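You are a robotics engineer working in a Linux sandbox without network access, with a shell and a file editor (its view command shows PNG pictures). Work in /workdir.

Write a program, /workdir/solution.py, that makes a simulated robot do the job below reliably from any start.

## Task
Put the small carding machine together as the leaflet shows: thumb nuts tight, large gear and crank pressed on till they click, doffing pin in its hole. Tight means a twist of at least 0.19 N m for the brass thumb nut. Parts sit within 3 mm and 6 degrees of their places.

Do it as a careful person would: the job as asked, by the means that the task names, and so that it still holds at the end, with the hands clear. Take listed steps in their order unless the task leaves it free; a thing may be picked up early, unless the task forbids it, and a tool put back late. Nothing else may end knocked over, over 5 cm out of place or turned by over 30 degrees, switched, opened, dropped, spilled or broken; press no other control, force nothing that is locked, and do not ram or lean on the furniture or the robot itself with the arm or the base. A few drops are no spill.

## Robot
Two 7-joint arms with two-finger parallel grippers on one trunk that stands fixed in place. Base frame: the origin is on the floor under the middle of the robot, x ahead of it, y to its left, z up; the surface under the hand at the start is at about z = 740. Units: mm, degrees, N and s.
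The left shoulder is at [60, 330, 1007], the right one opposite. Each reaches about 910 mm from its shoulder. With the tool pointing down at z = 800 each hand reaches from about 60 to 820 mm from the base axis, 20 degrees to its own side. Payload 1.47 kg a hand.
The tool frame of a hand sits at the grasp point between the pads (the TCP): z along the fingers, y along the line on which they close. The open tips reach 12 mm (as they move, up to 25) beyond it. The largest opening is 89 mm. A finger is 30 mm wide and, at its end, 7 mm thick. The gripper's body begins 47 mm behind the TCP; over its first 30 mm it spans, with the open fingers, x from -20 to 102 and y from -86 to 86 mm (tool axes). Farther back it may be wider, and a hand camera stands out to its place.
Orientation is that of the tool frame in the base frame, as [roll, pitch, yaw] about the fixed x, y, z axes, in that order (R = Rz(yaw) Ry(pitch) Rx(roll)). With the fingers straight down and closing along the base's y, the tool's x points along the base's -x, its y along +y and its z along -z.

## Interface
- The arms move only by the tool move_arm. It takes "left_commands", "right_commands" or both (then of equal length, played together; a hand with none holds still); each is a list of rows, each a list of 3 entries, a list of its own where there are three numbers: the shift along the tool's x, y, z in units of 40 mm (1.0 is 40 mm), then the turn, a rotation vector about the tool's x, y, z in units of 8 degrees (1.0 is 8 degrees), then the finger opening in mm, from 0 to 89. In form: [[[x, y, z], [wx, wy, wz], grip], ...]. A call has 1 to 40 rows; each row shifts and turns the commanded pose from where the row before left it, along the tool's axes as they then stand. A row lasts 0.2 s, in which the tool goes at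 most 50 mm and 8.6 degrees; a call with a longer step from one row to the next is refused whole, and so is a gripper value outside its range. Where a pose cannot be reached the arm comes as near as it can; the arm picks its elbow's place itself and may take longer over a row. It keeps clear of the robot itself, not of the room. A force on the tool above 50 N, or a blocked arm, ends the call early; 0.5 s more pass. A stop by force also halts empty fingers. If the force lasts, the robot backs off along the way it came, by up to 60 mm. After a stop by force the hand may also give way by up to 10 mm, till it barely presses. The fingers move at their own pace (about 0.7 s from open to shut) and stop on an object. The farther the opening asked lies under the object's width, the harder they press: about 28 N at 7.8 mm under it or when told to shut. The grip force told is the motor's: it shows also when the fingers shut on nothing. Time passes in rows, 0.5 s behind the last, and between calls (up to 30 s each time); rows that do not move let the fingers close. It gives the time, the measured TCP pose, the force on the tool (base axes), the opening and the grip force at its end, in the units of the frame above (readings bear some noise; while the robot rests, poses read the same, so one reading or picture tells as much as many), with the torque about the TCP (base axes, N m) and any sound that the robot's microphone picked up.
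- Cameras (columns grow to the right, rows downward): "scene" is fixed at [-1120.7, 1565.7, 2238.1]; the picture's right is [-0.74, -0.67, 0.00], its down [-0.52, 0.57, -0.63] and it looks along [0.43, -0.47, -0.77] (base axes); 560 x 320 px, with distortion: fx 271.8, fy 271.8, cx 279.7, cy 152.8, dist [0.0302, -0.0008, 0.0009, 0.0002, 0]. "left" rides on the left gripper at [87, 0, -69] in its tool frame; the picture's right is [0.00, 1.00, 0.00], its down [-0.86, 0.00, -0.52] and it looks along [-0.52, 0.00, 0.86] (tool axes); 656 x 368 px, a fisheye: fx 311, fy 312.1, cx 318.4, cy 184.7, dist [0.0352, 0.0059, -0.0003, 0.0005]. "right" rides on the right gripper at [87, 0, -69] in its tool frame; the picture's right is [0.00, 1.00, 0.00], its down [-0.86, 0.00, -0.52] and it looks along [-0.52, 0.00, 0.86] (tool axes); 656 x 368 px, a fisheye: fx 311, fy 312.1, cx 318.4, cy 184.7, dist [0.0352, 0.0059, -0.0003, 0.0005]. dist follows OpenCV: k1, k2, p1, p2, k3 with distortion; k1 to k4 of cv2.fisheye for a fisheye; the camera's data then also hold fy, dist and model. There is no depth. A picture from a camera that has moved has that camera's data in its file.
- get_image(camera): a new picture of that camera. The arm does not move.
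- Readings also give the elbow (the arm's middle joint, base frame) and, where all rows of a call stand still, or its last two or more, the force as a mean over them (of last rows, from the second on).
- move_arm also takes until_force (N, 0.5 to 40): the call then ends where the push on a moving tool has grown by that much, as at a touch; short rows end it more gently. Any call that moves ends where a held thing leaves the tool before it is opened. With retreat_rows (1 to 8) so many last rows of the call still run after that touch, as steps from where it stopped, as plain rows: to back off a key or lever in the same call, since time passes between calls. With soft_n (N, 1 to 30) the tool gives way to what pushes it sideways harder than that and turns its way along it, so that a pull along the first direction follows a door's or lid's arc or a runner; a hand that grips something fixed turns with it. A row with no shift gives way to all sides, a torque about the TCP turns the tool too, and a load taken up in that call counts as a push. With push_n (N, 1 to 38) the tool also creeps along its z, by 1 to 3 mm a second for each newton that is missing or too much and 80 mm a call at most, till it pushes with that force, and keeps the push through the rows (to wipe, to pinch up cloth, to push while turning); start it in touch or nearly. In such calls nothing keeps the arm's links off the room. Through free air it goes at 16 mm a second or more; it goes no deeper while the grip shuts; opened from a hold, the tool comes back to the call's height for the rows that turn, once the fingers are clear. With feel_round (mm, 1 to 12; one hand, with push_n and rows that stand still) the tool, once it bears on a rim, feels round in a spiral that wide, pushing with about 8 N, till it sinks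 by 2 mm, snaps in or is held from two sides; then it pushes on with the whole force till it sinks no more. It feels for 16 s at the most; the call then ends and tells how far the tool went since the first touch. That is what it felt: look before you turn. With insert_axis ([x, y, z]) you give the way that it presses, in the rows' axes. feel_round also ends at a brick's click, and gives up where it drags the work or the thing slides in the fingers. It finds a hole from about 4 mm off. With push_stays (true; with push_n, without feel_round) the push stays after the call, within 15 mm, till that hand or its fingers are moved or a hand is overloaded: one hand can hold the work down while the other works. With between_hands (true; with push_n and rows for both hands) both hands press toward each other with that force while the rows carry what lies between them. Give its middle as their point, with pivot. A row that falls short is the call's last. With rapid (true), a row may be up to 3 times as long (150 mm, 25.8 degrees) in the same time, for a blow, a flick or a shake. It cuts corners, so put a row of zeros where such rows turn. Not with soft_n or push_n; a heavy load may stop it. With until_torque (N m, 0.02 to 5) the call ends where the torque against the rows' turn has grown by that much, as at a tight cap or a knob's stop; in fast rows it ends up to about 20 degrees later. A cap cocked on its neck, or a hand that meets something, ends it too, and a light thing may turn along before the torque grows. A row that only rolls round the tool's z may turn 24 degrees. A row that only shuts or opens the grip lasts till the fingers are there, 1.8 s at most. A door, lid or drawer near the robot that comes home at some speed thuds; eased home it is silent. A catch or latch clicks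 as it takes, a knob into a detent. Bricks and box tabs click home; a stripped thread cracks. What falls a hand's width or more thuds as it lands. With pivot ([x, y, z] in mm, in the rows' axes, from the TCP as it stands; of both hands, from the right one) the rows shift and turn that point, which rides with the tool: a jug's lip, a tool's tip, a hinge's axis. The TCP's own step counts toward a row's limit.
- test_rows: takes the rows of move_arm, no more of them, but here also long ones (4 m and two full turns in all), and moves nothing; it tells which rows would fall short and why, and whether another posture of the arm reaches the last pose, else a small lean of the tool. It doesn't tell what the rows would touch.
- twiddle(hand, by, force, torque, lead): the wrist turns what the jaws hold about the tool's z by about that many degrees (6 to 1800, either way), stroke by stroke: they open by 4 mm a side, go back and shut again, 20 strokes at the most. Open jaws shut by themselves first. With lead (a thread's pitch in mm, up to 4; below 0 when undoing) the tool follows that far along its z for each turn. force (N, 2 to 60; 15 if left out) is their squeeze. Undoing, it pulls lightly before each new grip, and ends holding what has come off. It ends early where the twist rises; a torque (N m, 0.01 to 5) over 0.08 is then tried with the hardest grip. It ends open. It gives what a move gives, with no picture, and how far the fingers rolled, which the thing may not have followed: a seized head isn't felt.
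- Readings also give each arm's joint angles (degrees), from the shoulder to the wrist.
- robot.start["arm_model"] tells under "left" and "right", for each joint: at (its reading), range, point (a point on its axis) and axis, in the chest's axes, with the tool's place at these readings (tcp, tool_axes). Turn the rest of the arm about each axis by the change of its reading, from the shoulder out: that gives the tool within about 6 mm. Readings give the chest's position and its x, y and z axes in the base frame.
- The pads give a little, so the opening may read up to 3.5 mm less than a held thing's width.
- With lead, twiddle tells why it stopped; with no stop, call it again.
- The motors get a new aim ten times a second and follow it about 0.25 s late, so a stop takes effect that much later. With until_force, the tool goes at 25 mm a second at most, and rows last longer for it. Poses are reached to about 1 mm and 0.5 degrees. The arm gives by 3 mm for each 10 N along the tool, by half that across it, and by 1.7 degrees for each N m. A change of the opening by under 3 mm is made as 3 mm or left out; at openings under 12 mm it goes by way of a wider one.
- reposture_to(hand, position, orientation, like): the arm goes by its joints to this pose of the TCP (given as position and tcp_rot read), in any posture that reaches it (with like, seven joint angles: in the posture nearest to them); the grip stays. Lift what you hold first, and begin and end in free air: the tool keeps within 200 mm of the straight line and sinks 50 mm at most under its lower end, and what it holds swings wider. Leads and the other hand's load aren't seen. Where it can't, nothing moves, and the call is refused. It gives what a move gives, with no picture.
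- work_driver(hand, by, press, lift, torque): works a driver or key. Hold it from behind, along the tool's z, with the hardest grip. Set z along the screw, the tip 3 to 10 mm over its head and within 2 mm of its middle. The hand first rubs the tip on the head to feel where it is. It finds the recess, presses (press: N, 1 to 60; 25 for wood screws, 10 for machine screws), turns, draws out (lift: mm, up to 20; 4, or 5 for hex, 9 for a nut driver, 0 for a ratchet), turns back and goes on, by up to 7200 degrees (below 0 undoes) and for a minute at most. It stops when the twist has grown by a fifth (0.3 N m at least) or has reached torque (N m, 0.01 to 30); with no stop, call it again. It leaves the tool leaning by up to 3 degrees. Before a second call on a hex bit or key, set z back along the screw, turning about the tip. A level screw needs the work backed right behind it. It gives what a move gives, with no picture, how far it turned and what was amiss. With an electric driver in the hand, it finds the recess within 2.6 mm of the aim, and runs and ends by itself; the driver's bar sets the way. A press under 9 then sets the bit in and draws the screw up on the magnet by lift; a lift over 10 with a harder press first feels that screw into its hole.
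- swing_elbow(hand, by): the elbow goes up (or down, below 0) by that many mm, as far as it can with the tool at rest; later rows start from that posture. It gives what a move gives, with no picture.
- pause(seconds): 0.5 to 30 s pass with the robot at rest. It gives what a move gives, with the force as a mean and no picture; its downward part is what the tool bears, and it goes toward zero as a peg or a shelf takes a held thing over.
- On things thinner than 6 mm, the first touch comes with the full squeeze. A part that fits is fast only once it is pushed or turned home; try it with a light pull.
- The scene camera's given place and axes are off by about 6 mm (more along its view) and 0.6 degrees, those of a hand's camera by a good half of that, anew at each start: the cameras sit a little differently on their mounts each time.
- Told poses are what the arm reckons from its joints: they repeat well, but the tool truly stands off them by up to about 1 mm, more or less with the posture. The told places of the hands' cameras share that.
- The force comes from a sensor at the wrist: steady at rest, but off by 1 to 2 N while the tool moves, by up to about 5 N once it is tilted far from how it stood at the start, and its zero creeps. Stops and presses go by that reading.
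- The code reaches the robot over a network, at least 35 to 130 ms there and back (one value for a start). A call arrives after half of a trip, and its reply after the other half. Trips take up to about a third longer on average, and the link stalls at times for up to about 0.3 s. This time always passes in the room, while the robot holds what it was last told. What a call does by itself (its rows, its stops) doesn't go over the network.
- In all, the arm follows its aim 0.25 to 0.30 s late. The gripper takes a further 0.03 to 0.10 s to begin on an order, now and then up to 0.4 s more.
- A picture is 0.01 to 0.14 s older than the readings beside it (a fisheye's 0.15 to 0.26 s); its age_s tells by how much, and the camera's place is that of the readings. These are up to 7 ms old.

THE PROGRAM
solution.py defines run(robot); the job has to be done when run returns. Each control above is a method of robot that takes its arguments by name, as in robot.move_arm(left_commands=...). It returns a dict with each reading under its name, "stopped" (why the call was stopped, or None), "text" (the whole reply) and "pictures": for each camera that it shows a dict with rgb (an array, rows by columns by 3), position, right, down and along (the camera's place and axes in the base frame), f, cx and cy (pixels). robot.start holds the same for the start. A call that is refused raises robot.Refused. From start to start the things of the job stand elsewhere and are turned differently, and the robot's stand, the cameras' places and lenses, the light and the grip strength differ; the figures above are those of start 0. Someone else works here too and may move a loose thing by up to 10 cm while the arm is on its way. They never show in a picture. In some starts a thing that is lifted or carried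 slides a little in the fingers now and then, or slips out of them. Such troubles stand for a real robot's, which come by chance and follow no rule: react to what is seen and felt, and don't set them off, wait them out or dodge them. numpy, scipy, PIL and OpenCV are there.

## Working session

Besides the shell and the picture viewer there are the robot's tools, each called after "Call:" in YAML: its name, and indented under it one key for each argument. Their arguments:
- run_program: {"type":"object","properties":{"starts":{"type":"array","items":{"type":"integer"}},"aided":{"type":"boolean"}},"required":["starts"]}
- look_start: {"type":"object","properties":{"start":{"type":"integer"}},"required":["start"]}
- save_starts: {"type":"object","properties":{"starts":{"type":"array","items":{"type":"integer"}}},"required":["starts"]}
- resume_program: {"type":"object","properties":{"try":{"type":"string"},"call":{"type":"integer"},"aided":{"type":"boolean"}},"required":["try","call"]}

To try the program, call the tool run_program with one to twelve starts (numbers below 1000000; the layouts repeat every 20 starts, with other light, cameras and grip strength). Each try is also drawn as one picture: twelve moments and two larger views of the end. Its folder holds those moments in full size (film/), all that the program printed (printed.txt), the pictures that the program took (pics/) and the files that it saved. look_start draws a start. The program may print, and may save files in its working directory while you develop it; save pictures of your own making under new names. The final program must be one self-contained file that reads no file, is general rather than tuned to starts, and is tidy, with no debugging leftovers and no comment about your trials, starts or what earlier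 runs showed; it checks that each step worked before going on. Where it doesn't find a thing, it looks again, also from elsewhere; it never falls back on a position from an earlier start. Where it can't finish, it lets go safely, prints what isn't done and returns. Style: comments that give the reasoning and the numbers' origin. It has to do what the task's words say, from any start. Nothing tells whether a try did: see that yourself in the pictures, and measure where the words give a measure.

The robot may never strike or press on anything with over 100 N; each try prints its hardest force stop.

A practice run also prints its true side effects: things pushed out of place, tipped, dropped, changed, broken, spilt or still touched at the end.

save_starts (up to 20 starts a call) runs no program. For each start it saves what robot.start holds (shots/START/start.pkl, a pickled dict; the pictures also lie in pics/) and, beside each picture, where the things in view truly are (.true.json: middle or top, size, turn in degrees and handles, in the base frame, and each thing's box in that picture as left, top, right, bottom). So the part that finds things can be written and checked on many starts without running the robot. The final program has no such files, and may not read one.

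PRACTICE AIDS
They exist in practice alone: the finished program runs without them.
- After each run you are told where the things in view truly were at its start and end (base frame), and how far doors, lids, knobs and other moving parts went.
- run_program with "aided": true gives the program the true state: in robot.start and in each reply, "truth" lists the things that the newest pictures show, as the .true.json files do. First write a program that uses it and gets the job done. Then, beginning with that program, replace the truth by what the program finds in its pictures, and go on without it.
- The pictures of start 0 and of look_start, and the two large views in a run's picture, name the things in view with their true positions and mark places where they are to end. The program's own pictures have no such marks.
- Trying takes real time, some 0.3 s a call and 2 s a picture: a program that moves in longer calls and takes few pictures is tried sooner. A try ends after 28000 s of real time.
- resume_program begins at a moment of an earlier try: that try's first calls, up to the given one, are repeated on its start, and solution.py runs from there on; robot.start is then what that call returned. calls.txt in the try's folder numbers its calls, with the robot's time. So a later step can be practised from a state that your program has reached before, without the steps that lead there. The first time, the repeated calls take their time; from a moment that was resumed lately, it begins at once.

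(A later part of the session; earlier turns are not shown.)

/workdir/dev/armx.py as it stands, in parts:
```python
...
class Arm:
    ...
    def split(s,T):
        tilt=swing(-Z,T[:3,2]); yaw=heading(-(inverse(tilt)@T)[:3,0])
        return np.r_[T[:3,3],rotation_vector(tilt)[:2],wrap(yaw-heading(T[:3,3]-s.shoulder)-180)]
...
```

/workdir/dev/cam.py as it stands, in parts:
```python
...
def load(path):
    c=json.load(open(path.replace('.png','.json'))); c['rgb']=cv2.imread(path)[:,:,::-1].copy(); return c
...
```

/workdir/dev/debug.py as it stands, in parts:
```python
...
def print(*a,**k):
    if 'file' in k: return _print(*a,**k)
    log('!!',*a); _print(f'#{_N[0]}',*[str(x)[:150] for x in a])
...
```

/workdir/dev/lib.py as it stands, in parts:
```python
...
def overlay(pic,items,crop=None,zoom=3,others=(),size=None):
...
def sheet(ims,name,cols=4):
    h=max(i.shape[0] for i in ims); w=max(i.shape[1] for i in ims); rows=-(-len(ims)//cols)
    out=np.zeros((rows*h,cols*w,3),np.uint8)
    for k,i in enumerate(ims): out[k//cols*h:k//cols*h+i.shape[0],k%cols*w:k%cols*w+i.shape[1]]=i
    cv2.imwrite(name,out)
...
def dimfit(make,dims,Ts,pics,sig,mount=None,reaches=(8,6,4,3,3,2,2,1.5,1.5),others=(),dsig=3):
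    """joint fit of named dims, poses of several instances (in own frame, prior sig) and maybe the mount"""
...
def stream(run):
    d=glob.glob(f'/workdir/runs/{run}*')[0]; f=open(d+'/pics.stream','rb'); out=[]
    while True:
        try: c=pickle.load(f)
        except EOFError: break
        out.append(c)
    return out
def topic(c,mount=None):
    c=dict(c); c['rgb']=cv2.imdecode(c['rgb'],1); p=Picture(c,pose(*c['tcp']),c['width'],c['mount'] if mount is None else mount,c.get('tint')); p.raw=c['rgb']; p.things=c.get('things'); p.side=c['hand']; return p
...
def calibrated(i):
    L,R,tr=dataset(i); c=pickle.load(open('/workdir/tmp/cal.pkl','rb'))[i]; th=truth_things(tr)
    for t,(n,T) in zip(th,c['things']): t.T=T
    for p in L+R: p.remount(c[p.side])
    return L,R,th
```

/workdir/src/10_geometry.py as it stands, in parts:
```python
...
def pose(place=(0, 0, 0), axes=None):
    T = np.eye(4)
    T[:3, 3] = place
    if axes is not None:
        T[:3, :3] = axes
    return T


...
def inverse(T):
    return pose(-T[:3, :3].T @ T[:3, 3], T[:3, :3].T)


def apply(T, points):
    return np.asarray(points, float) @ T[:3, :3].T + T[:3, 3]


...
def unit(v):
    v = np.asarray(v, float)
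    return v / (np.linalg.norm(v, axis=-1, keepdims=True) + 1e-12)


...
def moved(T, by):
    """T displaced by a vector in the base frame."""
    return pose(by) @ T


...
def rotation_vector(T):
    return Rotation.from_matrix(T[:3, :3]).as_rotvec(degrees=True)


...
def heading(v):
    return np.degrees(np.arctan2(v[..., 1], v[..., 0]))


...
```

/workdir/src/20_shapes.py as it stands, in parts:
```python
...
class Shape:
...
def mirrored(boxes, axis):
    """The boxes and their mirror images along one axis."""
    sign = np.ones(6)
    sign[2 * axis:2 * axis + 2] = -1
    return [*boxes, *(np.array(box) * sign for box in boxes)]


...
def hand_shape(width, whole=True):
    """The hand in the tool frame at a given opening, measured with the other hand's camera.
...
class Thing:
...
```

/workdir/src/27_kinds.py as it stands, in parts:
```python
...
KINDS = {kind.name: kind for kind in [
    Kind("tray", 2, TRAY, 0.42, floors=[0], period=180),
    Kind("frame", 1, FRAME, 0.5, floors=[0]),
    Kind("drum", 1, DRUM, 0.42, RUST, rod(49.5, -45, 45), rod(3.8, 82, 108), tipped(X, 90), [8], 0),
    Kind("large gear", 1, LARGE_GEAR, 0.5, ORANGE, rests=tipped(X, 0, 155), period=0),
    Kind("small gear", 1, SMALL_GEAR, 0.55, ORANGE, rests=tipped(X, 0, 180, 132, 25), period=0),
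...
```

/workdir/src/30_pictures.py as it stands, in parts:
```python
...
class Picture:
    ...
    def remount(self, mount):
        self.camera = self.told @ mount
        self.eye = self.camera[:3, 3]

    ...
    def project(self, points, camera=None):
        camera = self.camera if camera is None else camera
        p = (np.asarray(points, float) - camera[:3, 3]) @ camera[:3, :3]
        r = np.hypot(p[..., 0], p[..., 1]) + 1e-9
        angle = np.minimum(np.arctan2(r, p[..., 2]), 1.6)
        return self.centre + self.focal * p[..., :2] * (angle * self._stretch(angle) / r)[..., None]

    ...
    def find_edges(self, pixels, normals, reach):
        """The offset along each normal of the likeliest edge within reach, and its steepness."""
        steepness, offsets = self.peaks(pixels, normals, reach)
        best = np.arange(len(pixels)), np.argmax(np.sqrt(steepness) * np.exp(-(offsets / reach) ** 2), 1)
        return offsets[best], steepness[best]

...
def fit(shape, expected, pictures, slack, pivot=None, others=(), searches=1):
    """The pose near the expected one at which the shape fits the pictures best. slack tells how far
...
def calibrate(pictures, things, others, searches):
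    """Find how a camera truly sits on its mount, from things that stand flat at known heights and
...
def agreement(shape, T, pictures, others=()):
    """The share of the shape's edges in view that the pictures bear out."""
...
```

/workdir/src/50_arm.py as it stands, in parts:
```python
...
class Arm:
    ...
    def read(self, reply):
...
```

```bash
cd /workdir; cat tmp/p.py; cat dev/lib.py | head -110
```

```text
exec(open('dev/lib.py').read())
import time,types
def bench(i,place=True):
    L,R,th=calibrated(i); n=5 if SETS[i]>'018' else 4
    st=pickle.load(open(f'shots/{i}/start.pkl','rb')); rb=types.SimpleNamespace(start=st)
    arms=[Arm(rb,'left'),Arm(rb,'right')]
    for a in arms: a.T=down(270,390*a.outward,1120,180)
    b=Bench(arms); b.things=[Thing(KINDS[k].shape,T,KINDS[k]) for k,T in pickle.load(open(f'tmp/found{i}.pkl','rb'))]; b.frame=b.things[0]
    b.room=Room(L[:n]+R[:n],b.things[:3])
    if place: b.frame.T=b.frame_place()
    return b
if __name__=='__main__' and len(sys.argv)>1:
  for i in map(int,sys.argv[1:]):
    b=bench(i,False); out=[]; t0=time.time()
    G=b.frame_place(); out.append(f'{b.frame.T[:2,3].round()} {heading(b.frame.T[:3,0]):.0f}>{G[:2,3].round()} {heading(G[:3,0]):.0f}')
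    low,tall=(b.distances(a,b.others(b.frame)) for a in (0,13))
    for path,c in b.frame_paths(G):
        P=np.array(path); pts=apply_each(P,FOOTPRINT); room=np.where(FOOTPRINT[:,0]<-40,tall(pts),low(pts)).min()
        out.append(f'(n{len(path)} c{c:.0f} r{room:.0f} s'+','.join(f'{b.strain(a,P@g.T).max():.0f}' for a in b.arms for g in FRAME_GRASPS)+')')
    b.frame.T=G
    for seat in SEATS:
        plans=[(b.plan_direct(t,seat),t) for t in b.loose(seat.name)]
        (m,c),t=min(plans,key=lambda p:p[0][1])
        for k in range(3):
            t1=time.time(); m,c=b.plan_next(t,seat)
            if m and m.final: out.append(f'{seat.name[:2]}{m.arm.side[0]}{c:.0f}' if c>4.5 or k or (m.arm.side=='right')!=(seat.name[:2] in 'drrosmlacr') else '.'); break
            out.append(f'{seat.name[:2].upper()}[t{angle_between(t.T[2,:3],t.kind.rests[0][2,:3]):.0f}'+(f' {m.arm.side[0]}{c:.0f} {tilt_of(t.T@m.grasp.T):.0f}>{tilt_of(m.goal@m.grasp.T):.0f} {m.goal[0,3]:.0f},{m.goal[1,3]:.0f}' if m else ' NONE')+f' {time.time()-t1:.0f}s]')
            if not m: break
            t.T=m.goal
        t.seat=seat.T; b.move_frame(b.frame.T)
    print(i,' '.join(out).replace('. ','.'),round(time.time()-t0),flush=True)
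import glob,pickle,sys,os
os.chdir('/workdir')
_src=''.join(open(f).read() for f in sorted(glob.glob('/workdir/src/*.py')))
exec(compile(_src,'all','exec'))
def overlay(pic,items,crop=None,zoom=3,others=(),size=None):
    im=np.clip(pic.rgb,0,255).astype(np.uint8)[:,:,::-1]; pts=[]
    for sh,T in items: pts.append(pic.outline(sh,T,others)[2])
    allp=np.concatenate(pts)
    if crop is None:
        c=pic.project(apply(items[0][1],items[0][0].middle)) if not len(allp) else (allp.min(0)+allp.max(0))/2
        h=30 if not len(allp) else (allp.max(0)-allp.min(0)).max()/2+8
        crop=(c[0]-h,c[1]-h,2*h,2*h)
    if size: zoom=size/crop[2]
    M=np.array([[zoom,0,-crop[0]*zoom],[0,zoom,-crop[1]*zoom]],float)
    im=cv2.warpAffine(im,M,(int(round(crop[2]*zoom)),int(round(crop[3]*zoom))),flags=cv2.INTER_CUBIC)
    for k,p in enumerate(pts):
        for u,v in (p-crop[:2])*zoom: cv2.circle(im,(int(u*16),int(v*16)),12,[(255,255,0),(255,0,255),(0,255,0)][k%3],-1,cv2.LINE_AA,4)
    return im
def sheet(ims,name,cols=4):
    h=max(i.shape[0] for i in ims); w=max(i.shape[1] for i in ims); rows=-(-len(ims)//cols)
    out=np.zeros((rows*h,cols*w,3),np.uint8)
    for k,i in enumerate(ims): out[k//cols*h:k//cols*h+i.shape[0],k%cols*w:k%cols*w+i.shape[1]]=i
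    cv2.imwrite(name,out)
def survey(path,mounts=None):
    return [Picture(c,pose(*c['tcp']),c['width'],np.eye(4) if mounts is None else mounts[c['hand']]) for c in pickle.load(open(path,'rb'))]
def dimfit(make,dims,Ts,pics,sig,mount=None,reaches=(8,6,4,3,3,2,2,1.5,1.5),others=(),dsig=3):
    """joint fit of named dims, poses of several instances (in own frame, prior sig) and maybe the mount"""
    names=list(dims); d0=np.array([dims[n] for n in names],float); nd=len(names); x=np.zeros(nd+6*len(Ts)+6)
    prior=np.concatenate([np.full(nd,float(dsig)),np.tile(sig,len(Ts)),[20,20,20,3,3,3] if mount is not None else np.full(6,1e-6)]).astype(float)
    M0=[inverse(p.told)@p.camera for p in pics] if mount is None else [mount]*len(pics)
    mk=lambda v: make(**dict(zip(names,v)))
    for reach in reaches:
        sh=mk(d0+x[:nd]); shs=[mk(d0+x[:nd]+1e-4*np.eye(nd)[k]) for k in range(nd)]; H=np.diag(1/prior**2); g=-x/prior**2; res=[]
        for p,m in zip(pics,M0):
            p.remount(m@nudge(x[-6:]))
            for i,T0 in enumerate(Ts):
                o=nd+6*i; T=T0@nudge(x[o:o+6]); rows,P,uv,n=p.outline(sh,T,others)
                if not len(P): continue
                off,st=p.find_edges(uv,n,reach); J=np.zeros((len(P),len(x))); e=apply(inverse(T),p.eye)
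                f=lambda q:((q-uv)*n).sum(1)/1e-4
                for k in range(nd):
                    E=shs[k].outline(e)
                    if len(E)==len(sh.outline(e)): J[:,k]=f(p.project(apply(T,E[rows,:3])))
                for k in range(6):
                    dx=1e-4*np.eye(6)[k]
                    J[:,o+k]=f(p.project(apply(T0@nudge(x[o:o+6]+dx),P))); J[:,k-6]=f(p.project(apply(T,P),p.told@m@nudge(x[-6:]+dx)))
                w=np.minimum(st/15,1)**2/(1+(off/(reach/3))**2)/0.5**2
                H+=J.T@(J*w[:,None]); g+=J.T@(w*off); res.append(off[st>10])
        x+=np.linalg.solve(H,g)
    for p,m in zip(pics,M0): p.remount(m@nudge(x[-6:]))
    sd=np.sqrt(np.diag(np.linalg.inv(H)))
    print(' '.join(f'{n}={v:.1f}'+('?' if s>0.3 else '') for n,v,s in zip(names,d0+x[:nd],sd)),'| med',np.round(np.median(abs(np.concatenate(res))),2))
    Ts=[T@nudge(x[nd+6*i:nd+6*i+6]) for i,T in enumerate(Ts)]
    for T in Ts: print('   ',np.round(T[:3,3],1),np.round(heading(T[:3,0]),1),np.round(angle_between(T[:3,2],Z),1))
    if mount is not None: mount=mount@nudge(x[-6:]); print('mount',np.round(mount[:3,3],2),np.round(rotation_vector(mount),2))
    return dict(zip(names,d0+x[:nd])),Ts,mount
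def ortho(p,T,x0,x1,y0,y1,res,grid=10):
    xx,yy=np.meshgrid(np.arange(x0,x1,res),np.arange(y1,y0,-res))
    im=np.clip(p.sample(p.project(apply(T,np.stack([xx,yy,xx*0],-1)))),0,255).astype(np.uint8)[:,:,::-1].copy()
    for x in range(int(np.ceil(x0/grid))*grid,x1,grid):
        u=int(round((x-x0)/res)); cv2.line(im,(u,0),(u,8),(255,255,0),1)
        if x%(2*grid)==0: cv2.putText(im,str(x),(u-8,20),0,0.35,(255,255,0),1)
    for y in range(int(np.ceil(y0/grid))*grid,y1,grid):
        v=int(round((y1-y)/res)); cv2.line(im,(0,v),(8,v),(255,255,0),1)
        if y%(2*grid)==0: cv2.putText(im,str(y),(10,v+4),0,0.35,(255,255,0),1)
    return im
def stream(run):
    d=glob.glob(f'/workdir/runs/{run}*')[0]; f=open(d+'/pics.stream','rb'); out=[]
    while True:
        try: c=pickle.load(f)
        except EOFError: break
        out.append(c)
    return out
def topic(c,mount=None):
    c=dict(c); c['rgb']=cv2.imdecode(c['rgb'],1); p=Picture(c,pose(*c['tcp']),c['width'],c['mount'] if mount is None else mount,c.get('tint')); p.raw=c['rgb']; p.things=c.get('things'); p.side=c['hand']; return p
np.set_printoptions(suppress=True,precision=2,linewidth=200)
SETS=['017_start%d'%n for n in (20,21,22,23,24)]+['019_start45']+['017_start26','017_start27','019_start48','017_start29']+['018_start%d'%n for n in range(30,40)]
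def dataset(i):
    P=[topic(c) for c in stream(SETS[i])[:20]]; d=glob.glob(f'/workdir/runs/{SETS[i]}')[0]
    for s in('left','right'):
        Q=[p for p in P if p.side==s]; t=table_tint(Q[:5 if SETS[i]>'018' else 4])
        for p in Q: p.tint=t
    return [p for p in P if p.side=='left'],[p for p in P if p.side=='right'],pickle.load(open(d+'/truth.pkl','rb'))
KIND=dict(frame=('FRAME',0),block=('BLOCK',0),pan=('PAN',0),roller=('ROLLER',0),drum=('DRUM',0),rail=('RAIL',0),post=('POST',0),gear=('SMALL_GEAR',0),packing=('BRUSH',0),pin=('PIN',0),nut=('NUT',0))
def truth_things(tr):
    out=[]
    for t in tr:
        k=[k for k in KIND if k in t['name']][0]; sh=globals()[KIND[k][0]]; R=turn(Z,t['yaw'])
        if k in('roller','drum'): R=R@turn(X,90)
        th=Thing(sh,pose(t['centre'])@R@pose(-sh.middle)); th.name=dict(packing='brush',gear='small gear').get(k,k); th.tilt=t['tilt']; out.append(th)
    get=lambda n:[t for t in tr if n in t['name']][0]
    pan,drum=get('pan'),get('drum')
    out.append(Thing(TRAY,standing(*pan['centre'][:2],740,pan['yaw']+90)@shift(-110.4,70.6,0)))
    out.append(Thing(TRAY,standing(*drum['centre'][:2],740,drum['yaw']+90)@shift(-64,58.5,0)))
    out[0].T[2,3]=740; out[-1].name=out[-2].name='tray'
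    return out
def calibrated(i):
    L,R,tr=dataset(i); c=pickle.load(open('/workdir/tmp/cal.pkl','rb'))[i]; th=truth_things(tr)
    for t,(n,T) in zip(th,c['things']): t.T=T
    for p in L+R: p.remount(c[p.side])
    return L,R,th
```

```bash
cd /workdir; cat > tmp/h.py <<'E'
exec(open('dev/lib.py').read())
ims=[]
for run,ks in (('020_start74',(2,)),('020_start60',(2,)),('020_start63',(7,))):
    S=stream(run)
    for k in ks:
        c=S[k]; m=[x for x in S if x['hand']==c['hand']][-1]['mount']; p=topic(c,m); hand=p.blinds.pop()
        for side in (-1,1):
            ctr=p.project(apply(hand.T,(15,side*48,-5)))
            ims.append(overlay(p,[(hand.shape,hand.T)],(ctr[0]-60,ctr[1]-60,120,120),size=420))
sheet(ims,'tmp/a.png',3)
E
python3 tmp/h.py
```

```text
(no output)
```

View /workdir/tmp/a.png

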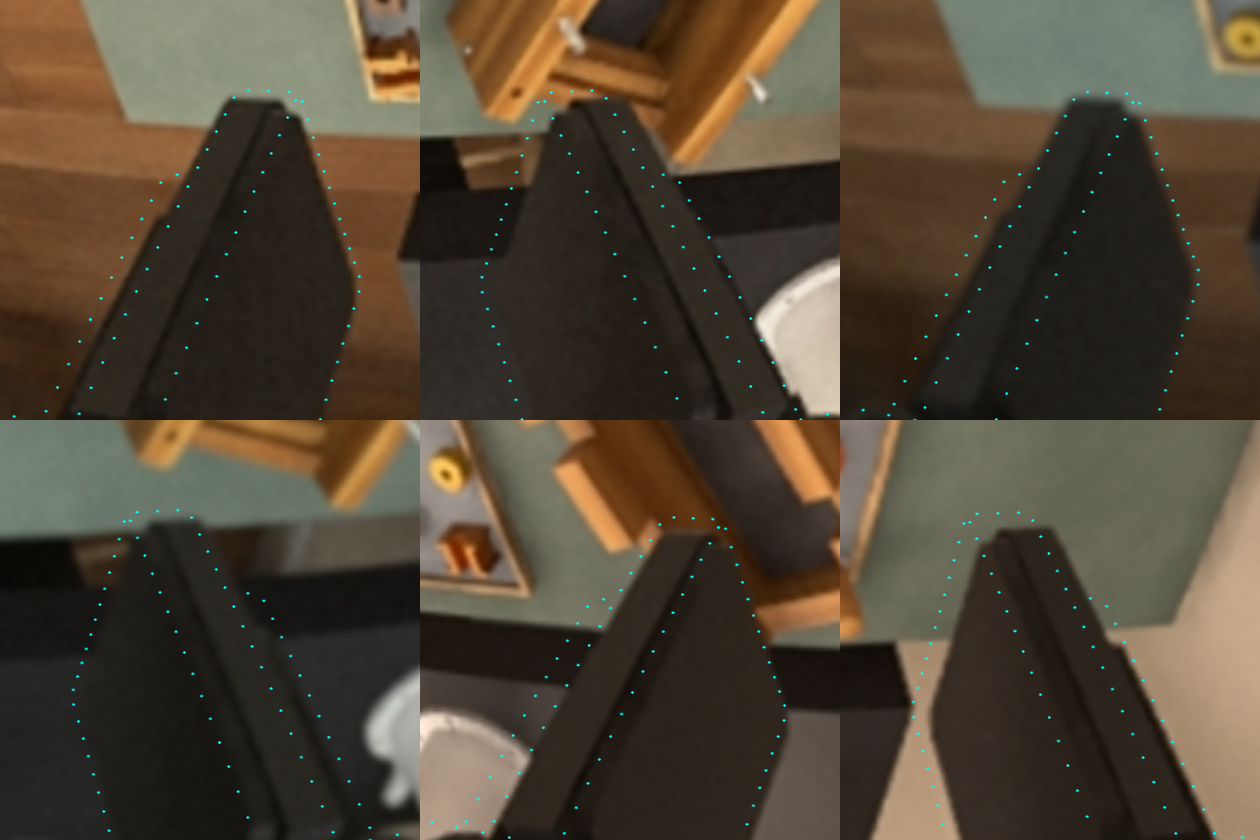

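```bash
cd /workdir; cat > tmp/h.py <<'E'
exec(open('dev/lib.py').read())
import copy
cams=[]
for i in range(20):
    L,R,th=calibrated(i)
    for P in (L,R):
        Q=[]
        for p in P:
            hand=p.blinds.pop()
            if hand.shape is not hand_shape(89,whole=False): continue
            m=inverse(p.told)@p.camera; p.told=inverse(hand.T)@p.told; p.remount(m); Q.append(p)
        cams.append((Q[:6],m))
print([len(c[0]) for c in cams])
def make(w,t,tip,pw,pt,ptip,inner): return Shape(mirrored([(-w,w,inner+pt,inner+t,tip-22,tip),(-pw,pw,inner,inner+pt,tip-22,ptip)],1),step=1.2)
d=dict(w=14.5,t=7,tip=11.6,pw=15,pt=1.5,ptip=11,inner=44.4)
for it in range(4):
    sh=make(**d); off=[]
    for Q,m in cams:
        for p in Q: p.remount(m)
        T=fit(sh,np.eye(4),Q,np.array([1.5,1.5,1.5,0,0,0])); T=fit(sh,T,Q,np.array([1.5,1.5,1.5,0,0,0]),searches=0); off.append(T[:3,3])
    off=np.array(off); mean=np.median(off,0); print('mean',mean,'sd',off.std(0),'max',abs(off-mean).max(0))
    for (Q,m),o in zip(cams,off):
        for p in Q: p.remount(inverse(p.told)@pose(-(o-mean))@p.told@m)
    d,Ts,_=dimfit(make,d,[np.eye(4)],[p for Q,m in cams for p in Q[:3]],[1e-3]*6,reaches=(4,3,2,2,1.5))
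print(off)
ims=[]
for k in (28,29,18):
    p=cams[k][0][2]
    for side in (-1,1):
        ctr=p.project((15,side*48,2)); ims.append(overlay(p,[(make(**d),np.eye(4))],(ctr[0]-45,ctr[1]-45,90,90),size=420))
sheet(ims,'tmp/a.png',3)
E
python3 tmp/h.py
```

```text
[6, 6, 6, 6, 6, 6, 6, 6, 6, 6, 6, 6, 6, 6, 6, 6, 6, 6, 6, 6, 6, 6, 6, 6, 6, 6, 6, 6, 6, 6, 6, 6, 6, 6, 6, 6, 6, 6, 6, 6]
mean [ 1.19  0.19 -1.2 ] sd [0.95 0.58 0.85] max [2.6  1.8  2.64]
w=13.7 t=8.0 tip=12.0 pw=15.1 pt=1.7 ptip=10.2 inner=44.5 | med 0.76
    [-0.  0. -0.] -0.0 0.0
mean [ 0.63  0.21 -0.36] sd [0.92 0.65 0.89] max [1.94 1.75 2.76]
w=13.3 t=8.6 tip=12.3 pw=15.1 pt=2.0 ptip=10.2 inner=44.7 | med 0.74
    [ 0.  0. -0.] -0.0 0.0
mean [0.12 0.23 0.01] sd [0.87 0.71 0.73] max [1.85 1.71 2.03]
w=12.9 t=9.0 tip=12.6 pw=15.0 pt=2.1 ptip=10.2 inner=44.7 | med 0.73
    [ 0.  0. -0.] -0.0 0.0
mean [-0.04  0.18  0.09] sd [0.84 0.71 0.8 ] max [1.87 1.76 2.01]
w=12.6 t=9.3 tip=12.8 pw=15.0 pt=2.2 ptip=10.2 inner=44.7 | med 0.71
    [ 0.  0. -0.] -0.0 0.0
[[-0.39  0.05 -0.11]
 [ 0.14 -1.11  0.09]
 [-0.38  0.39 -0.27]
 [-1.52  0.25  1.55]
 [-0.05 -0.05  0.45]
 [-0.87 -0.62 -0.56]
 [ 1.2  -0.23 -1.86]
 [ 1.74  0.61  1.1 ]
 [ 0.45  0.22  0.26]
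 [ 1.83 -0.44 -0.57]
 [ 0.43 -0.24 -0.16]
 [ 1.56 -0.03 -1.92]
 [ 0.53  0.02 -0.02]
 [ 0.8   1.58  0.53]
 [ 0.08  0.41 -0.1 ]
 [ 1.42  0.04  0.78]
 [ 0.5  -0.39  0.18]
 [-0.24 -1.2   0.37]
 [ 0.21  0.1  -0.37]
 [-1.09 -0.14  1.94]
 [ 0.13  0.76 -0.13]
 [ 1.76  1.12  1.53]
 [-0.71  0.34 -0.26]
 [-0.11  1.3   0.14]
 [-0.79  0.18  0.12]
 [-0.18  1.28 -0.49]
 [-0.5   0.41  0.3 ]
 [-0.1   1.95  0.1 ]
 [-0.82  0.7  -0.08]
 [ 0.54  1.88  0.18]
 [-0.4   0.2  -0.04]
 [ 0.28 -0.95 -0.5 ]
 [-0.02  0.06 -0.28]
 [-0.14 -0.12 -0.19]
 [-1.22  0.47  0.4 ]
 [-1.1   0.48  2.  ]
 [ 0.9   0.09 -0.98]
 [ 0.3  -0.71  0.59]
 [-0.64  0.18  0.63]
 [-0.68  0.73  0.59]]
```

View /workdir/tmp/a.png

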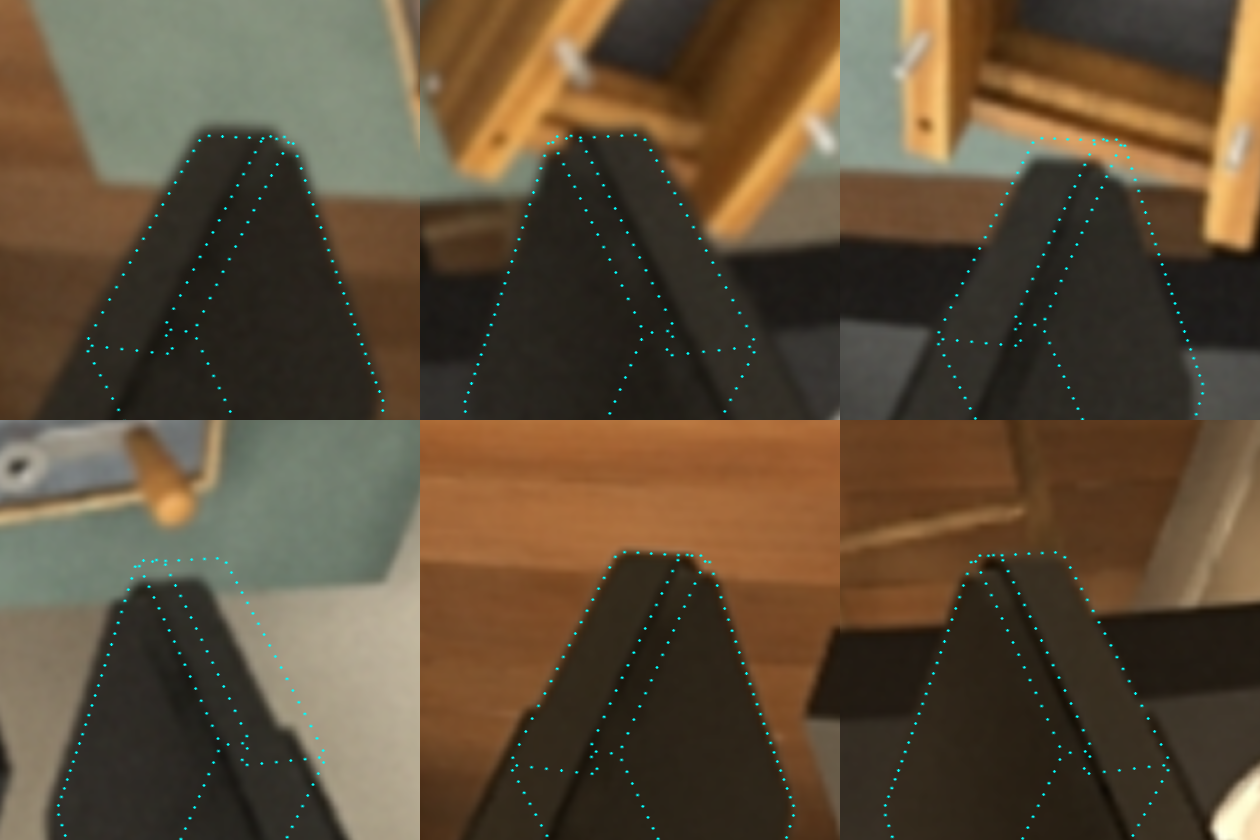

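```bash
cd /workdir; cat > tmp/h2.py <<'E'
exec(open('dev/lib.py').read())
for run in ('020_start74','020_start60','017_start29'):
    S=stream(run); D=[]
    for c in S:
        p=topic(c); D.append((c['hand'],inverse(p.blinds[0].T)@p.told))
    for side in ('left','right'):
        A=np.array([np.r_[T[:3,3],rotation_vector(inverse([t for s,t in D if s==side][0])@T)] for s,T in D if s==side]); print(run,side,len(A),np.median(A,0),'sd',A.std(0),'max',abs(A-np.median(A,0)).max(0))
print([k for k in S[0] if k not in('rgb','things')], S[0]['age_s'])
E
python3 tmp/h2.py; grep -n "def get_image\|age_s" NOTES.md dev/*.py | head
```

```text
020_start74 left 58 [ 87.05   0.16 -69.17  -0.1   -0.01   0.05] sd [0.33 0.45 0.23 0.05 0.05 0.04] max [0.96 1.26 0.83 0.12 0.15 0.08]
020_start74 right 17 [ 86.37  -0.   -70.75  -0.01   0.03   0.01] sd [0.81 0.95 0.17 0.04 0.05 0.03] max [1.5  1.39 0.3  0.1  0.1  0.06]
020_start60 left 111 [ 86.79   0.04 -69.2   -0.03   0.     0.  ] sd [0.29 0.34 0.21 0.05 0.06 0.03] max [0.76 0.89 0.61 0.12 0.15 0.09]
020_start60 right 88 [ 86.63  -0.25 -70.41  -0.01   0.08  -0.01] sd [0.74 0.77 0.17 0.04 0.06 0.04] max [1.33 1.73 0.49 0.12 0.13 0.1 ]
017_start29 left 9 [ 86.66  -0.04 -69.15   0.01   0.23   0.06] sd [0.43 0.46 0.11 0.08 0.1  0.06] max [0.8  0.82 0.25 0.18 0.23 0.13]
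017_start29 right 10 [ 87.58   0.5  -70.86   0.16   0.03  -0.  ] sd [1.1  0.95 0.25 0.11 0.09 0.05] max [2.39 1.82 0.64 0.16 0.14 0.09]
['position', 'right', 'down', 'along', 'f', 'cx', 'cy', 'fy', 'dist', 'model', 'age_s', 'tcp', 'hand', 'width', 'mount', 'call'] 0.23
```

```bash
cd /workdir; cat > tmp/h2.py <<'E'
exec(open('dev/lib.py').read())
for run in ('020_start74','020_start60','020_start69','017_start29'):
    S=stream(run); D=[]
    for c in S:
        T=pose(*c['tcp']); D.append((c['hand'],np.array(c['position'])-apply(T,(87,0,-69)),T,c['call']))
    for side in ('left','right'):
        A=np.array([d for s,d,T,n in D if s==side]); print(run,side,len(A),np.median(A,0),'sd',A.std(0))
        if run=='020_start74' and side=='right':
            for s,d,T,n in D:
                if s==side: print('   ',n,d,T[:3,3].round(),round(heading(-T[:3,0])))
st=pickle.load(open('shots/14/start.pkl','rb'))
for i in range(6):
  st=pickle.load(open(f'shots/{i}/start.pkl','rb'))
  for side in ('left','right'):
    a=Arm(type('R',(),{'start':st}),side); print(i,side,np.array(st['pictures'][side]['position'])-apply(a.T,(87,0,-69)), st['chest position'])
E
python3 tmp/h2.py
```

```text
020_start74 left 58 [ 0.33 -0.21  0.17] sd [0.27 0.28 0.23]
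020_start74 right 17 [-1.34 -0.12  1.7 ] sd [0.25 0.35 0.16]
    15 [-1.   -0.53  1.9 ] [ 380. -250. 1129.] -45
    17 [-1.39 -0.62  1.75] [ 480. -130. 1130.] -90
    19 [-1.58  0.02  1.75] [ 620. -240. 1131.] -180
    21 [-1.14 -0.12  1.75] [ 480. -330. 1130.] 90
    23 [-1.   -0.23  1.95] [ 380. -300. 1129.] 45
    40 [-1.09  0.22  1.85] [ 495.  -59. 1011.] 90
    43 [-1.34  0.18  1.65] [ 464. -401.  949.] 90
    46 [-1.5  0.   1.5] [ 545. -362.  950.] 180
    49 [-1.16 -0.76  1.8 ] [ 464. -292.  950.] -90
    52 [-1.29 -0.58  1.45] [ 424. -341.  950.] -40
    234 [-1.71  0.26  1.55] [483.  52. 949.] 137
    237 [-1.04 -0.48  1.7 ] [482.  52. 949.] -53
    239 [-1.78  0.1   1.95] [ 568. -412.  952.] -154
    241 [-1.65  0.24  1.65] [ 568. -410.  954.] 136
    243 [-1.68  0.08  1.69] [ 486. -383.  846.] -171
    250 [-1.31 -0.27  1.54] [530. -40. 916.] -89
    289 [-1.46 -0.7   1.4 ] [534. -39. 915.] -92
020_start60 left 111 [ 0.22 -0.16  0.2 ] sd [0.27 0.31 0.2 ]
020_start60 right 88 [-1.04  0.07  1.41] sd [0.28 0.3  0.17]
020_start69 left 15 [-0.47 -0.11  0.2 ] sd [0.28 0.45 0.23]
020_start69 right 13 [1.   0.79 1.8 ] sd [0.24 0.41 0.2 ]
017_start29 left 9 [-0.15  0.63  0.15] sd [0.27 0.34 0.11]
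017_start29 right 10 [ 1.06 -1.    1.85] sd [0.33 0.15 0.25]
0 left [-0.02  0.32  0.15] [0.2, -0.0, 1007.1]
0 right [1.12 0.4  1.65] [0.2, -0.0, 1007.1]
1 left [0.2 0.4 0.2] [0.0, -0.1, 1007.3]
1 right [ 1.  -1.2  1.5] [0.0, -0.1, 1007.3]
2 left [ 0.9 -0.4  0.3] [0.1, 0.1, 1007.0]
2 right [-1.1 -0.2  1.8] [0.1, 0.1, 1007.0]
3 left [ 0.42 -0.57  0.15] [0.2, -0.1, 1007.2]
3 right [-0.3   1.25  1.9 ] [0.2, -0.1, 1007.2]
4 left [ 0.4  -0.72  0.3 ] [-0.0, 0.0, 1006.9]
4 right [-0.98  0.7   2.35] [-0.0, 0.0, 1006.9]
5 left [-0.08 -0.16  0.45] [-0.1, -0.2, 1007.1]
5 right [1.1 1.1 1.5] [-0.1, -0.2, 1007.1]
```

```bash
cd /workdir; cat > tmp/h.py <<'E'
exec(open('dev/lib.py').read())
cams=[]; rots=[]
for i in range(20):
    L,R,th=calibrated(i)
    for P in (L,R):
        Rm=Rotation.from_matrix([(inverse(p.blinds[0].T)@p.told)[:3,:3] for p in P]).mean(); rots.append(Rm.as_euler('xyz',degrees=True))
        p=P[0]; p.rgb=np.mean([q.rgb for q in P if q.blinds[0].shape is hand_shape(89,whole=False)],0).astype(np.float32)
        m=inverse(p.told)@p.camera; p.blinds=[]; p.told=pose((87,0,-69),Rm.as_matrix()); p.remount(m); cams.append((p,m))
print(np.mean(rots,0),np.std(rots,0))
pickle.dump(cams,open('tmp/fing.pkl','wb')) if 0 else None
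def make(w,far,t,tip,inner): return Shape(mirrored([(-far,w,inner,inner+t,tip-20,tip)],1),step=1.2)
def edges(w,far,t,tip,inner,ptip):
    E=[]
    for s in(-1,1):
        for a,b in (((w,inner+t,tip-20),(w,inner+t,tip-2)),((w,inner+t-1,tip),(w,inner+2.5,tip)),((w-3,inner,ptip),(-far+3,inner,ptip)),((-far,inner,ptip-3),(-far,inner,ptip-25))):
            a,b=np.array(a)*(1,s,1),np.array(b)*(1,s,1); E+=[np.r_[a+(b-a)*k,unit(b-a)] for k in np.linspace(0,1,12)]
    return np.array(E)
d=np.array([14,15,7.5,11.6,44.4,10.5]); off=np.zeros((len(cams),3))
for reach in (8,6,5,4,3,3,2,2):
    n=6+3*len(cams); H=np.diag(np.r_[1/np.array([1,.01,1,1,.3,1])**2,np.full(3*len(cams),1/1.5**2)]); x=np.r_[d-[14,15,7.5,11.6,44.4,10.5],off.ravel()]; g=-H@x; res=[]
    for k,(p,m) in enumerate(cams):
        E=edges(*d); P=E[:,:3]+off[k]; uv=p.project(P); nn=unit(p.project(P+.1*E[:,3:])-uv)[:,::-1]*(1,-1)
        o,st=p.find_edges(uv,nn,reach); J=np.zeros((len(P),n))
        for j in range(6): J[:,j]=((p.project(edges(*(d+1e-3*np.eye(6)[j]))[:,:3]+off[k])-uv)*nn).sum(1)/1e-3
        for j in range(3): J[:,6+3*k+j]=((p.project(P+1e-3*np.eye(3)[j])-uv)*nn).sum(1)/1e-3
        w=np.minimum(st/12,1)**2/(1+(3*o/reach)**2); H+=J.T@(J*w[:,None]); g+=J.T@(w*o); res.append(o)
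    dx=np.linalg.solve(H,g); d=d+dx[:6]; off+=dx[6:].reshape(-1,3); print(reach,d,np.median(abs(np.array(res))))
print('left',off[::2].mean(0),off[::2].std(0),'right',off[1::2].mean(0),off[1::2].std(0)); print(np.c_[off[::2],off[1::2]]); print(np.median(np.array(res),0).reshape(8,12))
ims=[]
for k in (28,29,18):
    p=cams[k][0]
    for side in (-1,1):
        ctr=p.project((15,side*48,2)); z=420/90; M=np.array([[z,0,-(ctr[0]-45)*z],[0,z,-(ctr[1]-45)*z]]); im=cv2.warpAffine(np.uint8(np.clip(p.rgb*1.5,0,255))[:,:,::-1],M,(420,420),flags=cv2.INTER_CUBIC)
        for u,v in (p.project(edges(*d)[:,:3]+off[k])-ctr+45)*z: cv2.circle(im,(int(u*16),int(v*16)),14,(255,255,0),-1,cv2.LINE_AA,4)
        ims.append(im)
sheet(ims,'tmp/a.png',3)
E
python3 tmp/h.py
```

```text
[-31.13   0.    89.98] [0.01 0.01 0.04]
8 [14.73 15.    7.76 11.34 44.85 11.38] 1.5127041939827643
6 [15.01 15.    7.58 11.07 44.86 11.44] 0.12913501914283582
5 [15.08 15.    7.52 11.   44.86 11.44] 0.13033005329012604
4 [15.14 15.    7.44 10.93 44.86 11.44] 0.12804205598449436
3 [15.23 15.    7.35 10.84 44.86 11.45] 0.11869261875130044
3 [15.25 15.    7.33 10.82 44.86 11.45] 0.10924343456606765
2 [15.2  15.    7.34 10.88 44.86 11.44] 0.10537111909515456
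2 [15.18 15.    7.35 10.89 44.86 11.44] 0.09895684495694866
left [ 0.06  0.16 -0.8 ] [0.42 0.24 0.48] right [0.24 0.3  0.83] [0.43 0.3  0.56]
[[-0.54  0.45 -0.68  0.25  0.48  1.  ]
 [-0.37  0.3  -0.75 -0.08  0.37  0.37]
 [-0.05  0.03 -0.03  0.35 -0.17  0.45]
 [ 1.03 -0.23 -2.15  0.08  0.44  1.32]
 [ 0.53  0.36 -0.46  0.68 -0.36  0.72]
 [ 0.08 -0.15 -0.64  0.12  0.03  1.03]
 [ 0.67 -0.14 -0.78  0.48  0.7   1.01]
 [ 0.08  0.43 -0.63 -0.22  0.17  1.84]
 [ 0.4  -0.32 -0.45  0.72  0.08 -0.51]
 [ 0.05  0.15 -0.95  0.26 -0.1   0.62]
 [-0.11  0.4  -0.64  0.57  0.87  1.52]
 [-0.25  0.46 -0.94  0.24  0.22  0.82]
 [ 0.36  0.23 -1.53 -0.25  0.35  0.07]
 [ 0.12  0.3  -0.4   0.17  0.52  1.15]
 [-0.51  0.12 -0.96  0.12  0.43  1.12]
 [-0.2   0.04 -0.75 -0.61  0.14  0.73]
 [ 0.22 -0.01 -0.79 -0.51  0.73  0.1 ]
 [-0.65  0.31 -0.33  0.4   0.45  0.39]
 [ 0.41  0.47 -1.65  0.71  0.26  1.48]
 [ 0.03  0.09 -0.51  1.26  0.32  1.31]]
[[ 0.03  0.1   0.78 -0.1  -0.08 -0.13 -0.09 -0.1  -0.1  -0.09 -0.08 -0.13]
 [ 0.01  0.04  0.05  0.05  0.03  0.01  0.03  0.01 -0.   -0.04 -0.05 -0.06]
 [-0.18  0.04  0.01 -0.02 -0.   -0.03 -0.02 -0.04 -0.04 -0.04 -0.04 -0.09]
 [-0.07 -0.04 -0.01 -0.01 -0.    0.01  0.02  0.01 -0.03  0.01  0.02  0.01]
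 [-0.28 -0.22 -0.68 -0.05 -0.02  0.01  0.01  0.01  0.03  0.02  0.05  0.06]
 [ 0.05  0.02  0.01 -0.01  0.   -0.01 -0.02 -0.04 -0.02 -0.01  0.02  0.04]
 [ 0.1  -0.09 -0.09 -0.06 -0.04 -0.05 -0.05 -0.01 -0.02 -0.02 -0.01  0.05]
 [ 0.03  0.    0.   -0.04 -0.05 -0.01  0.02 -0.02  0.02 -0.01  0.   -0.02]]
```

View /workdir/tmp/a.png

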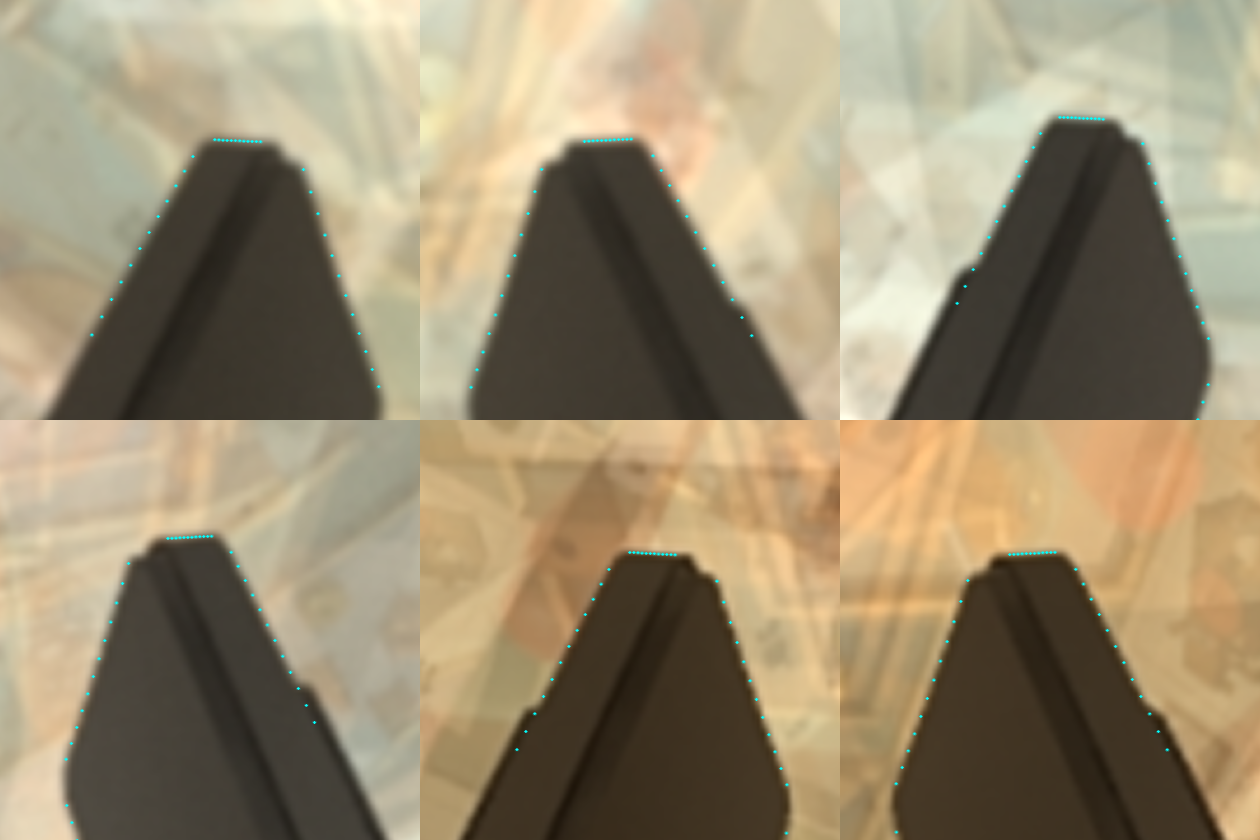

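```bash
cd /workdir; cat > tmp/h3.py <<'E'
exec(open('dev/lib.py').read())
NOM=pose((87,0,-69),Rotation.from_euler('xyz',(-31.13,0,90),degrees=True).as_matrix())
for run in ('020_start74','020_start60','020_start69','020_start63'):
    S=stream(run)[:20]; st=pickle.load(open(sorted(glob.glob(f'runs/{run}/state_*'),key=lambda s:int(s.split('_')[-1][:-4]))[0],'rb'))
    for k,side in enumerate(('left','right')):
        out=[]
        for mode in 'told','tcp','tcp place','tcp axes':
            th=[Thing(KINDS[n].shape,T,KINDS[n]) for n,T,_,_ in st['things']]; P=[topic(c,st['arms'][side]['mount']) for c in S if c['hand']==side]
            b=np.mean([(p.told-p.blinds[0].T@NOM)[:3,3] for p in P],0)
            for p in P:
                A=p.blinds[0].T@NOM; B=moved(p.told,-b)
                p.told={'told':B,'tcp':A,'tcp place':pose(A[:3,3],B[:3,:3]),'tcp axes':pose(B[:3,3],A[:3,:3])}[mode]; p.remount(st['arms'][side]['mount'])
            for s in 1,0,0: calibrate(P,[th[1+k],th[0]],th,s)
            out.append([agreement(t.shape,t.T,P,[o for o in th if o is not t]) for t in (th[0],th[1+k])])
        print(run,side,np.round(out,3).tolist())
E
python3 tmp/h3.py
```

```text
020_start74 left [[0.747, 0.801], [0.757, 0.786], [0.745, 0.793], [0.758, 0.786]]
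020_start74 right [[0.743, 0.742], [0.747, 0.745], [0.741, 0.743], [0.748, 0.744]]
020_start60 left [[0.629, 0.657], [0.642, 0.648], [0.632, 0.649], [0.636, 0.656]]
020_start60 right [[0.745, 0.733], [0.752, 0.734], [0.736, 0.731], [0.75, 0.731]]
020_start69 left [[0.658, 0.725], [0.661, 0.739], [0.664, 0.729], [0.653, 0.732]]
020_start69 right [[0.691, 0.625], [0.686, 0.605], [0.68, 0.62], [0.688, 0.607]]
020_start63 left [[0.683, 0.693], [0.716, 0.706], [0.684, 0.703], [0.708, 0.692]]
020_start63 right [[0.739, 0.775], [0.748, 0.779], [0.738, 0.786], [0.745, 0.764]]
```

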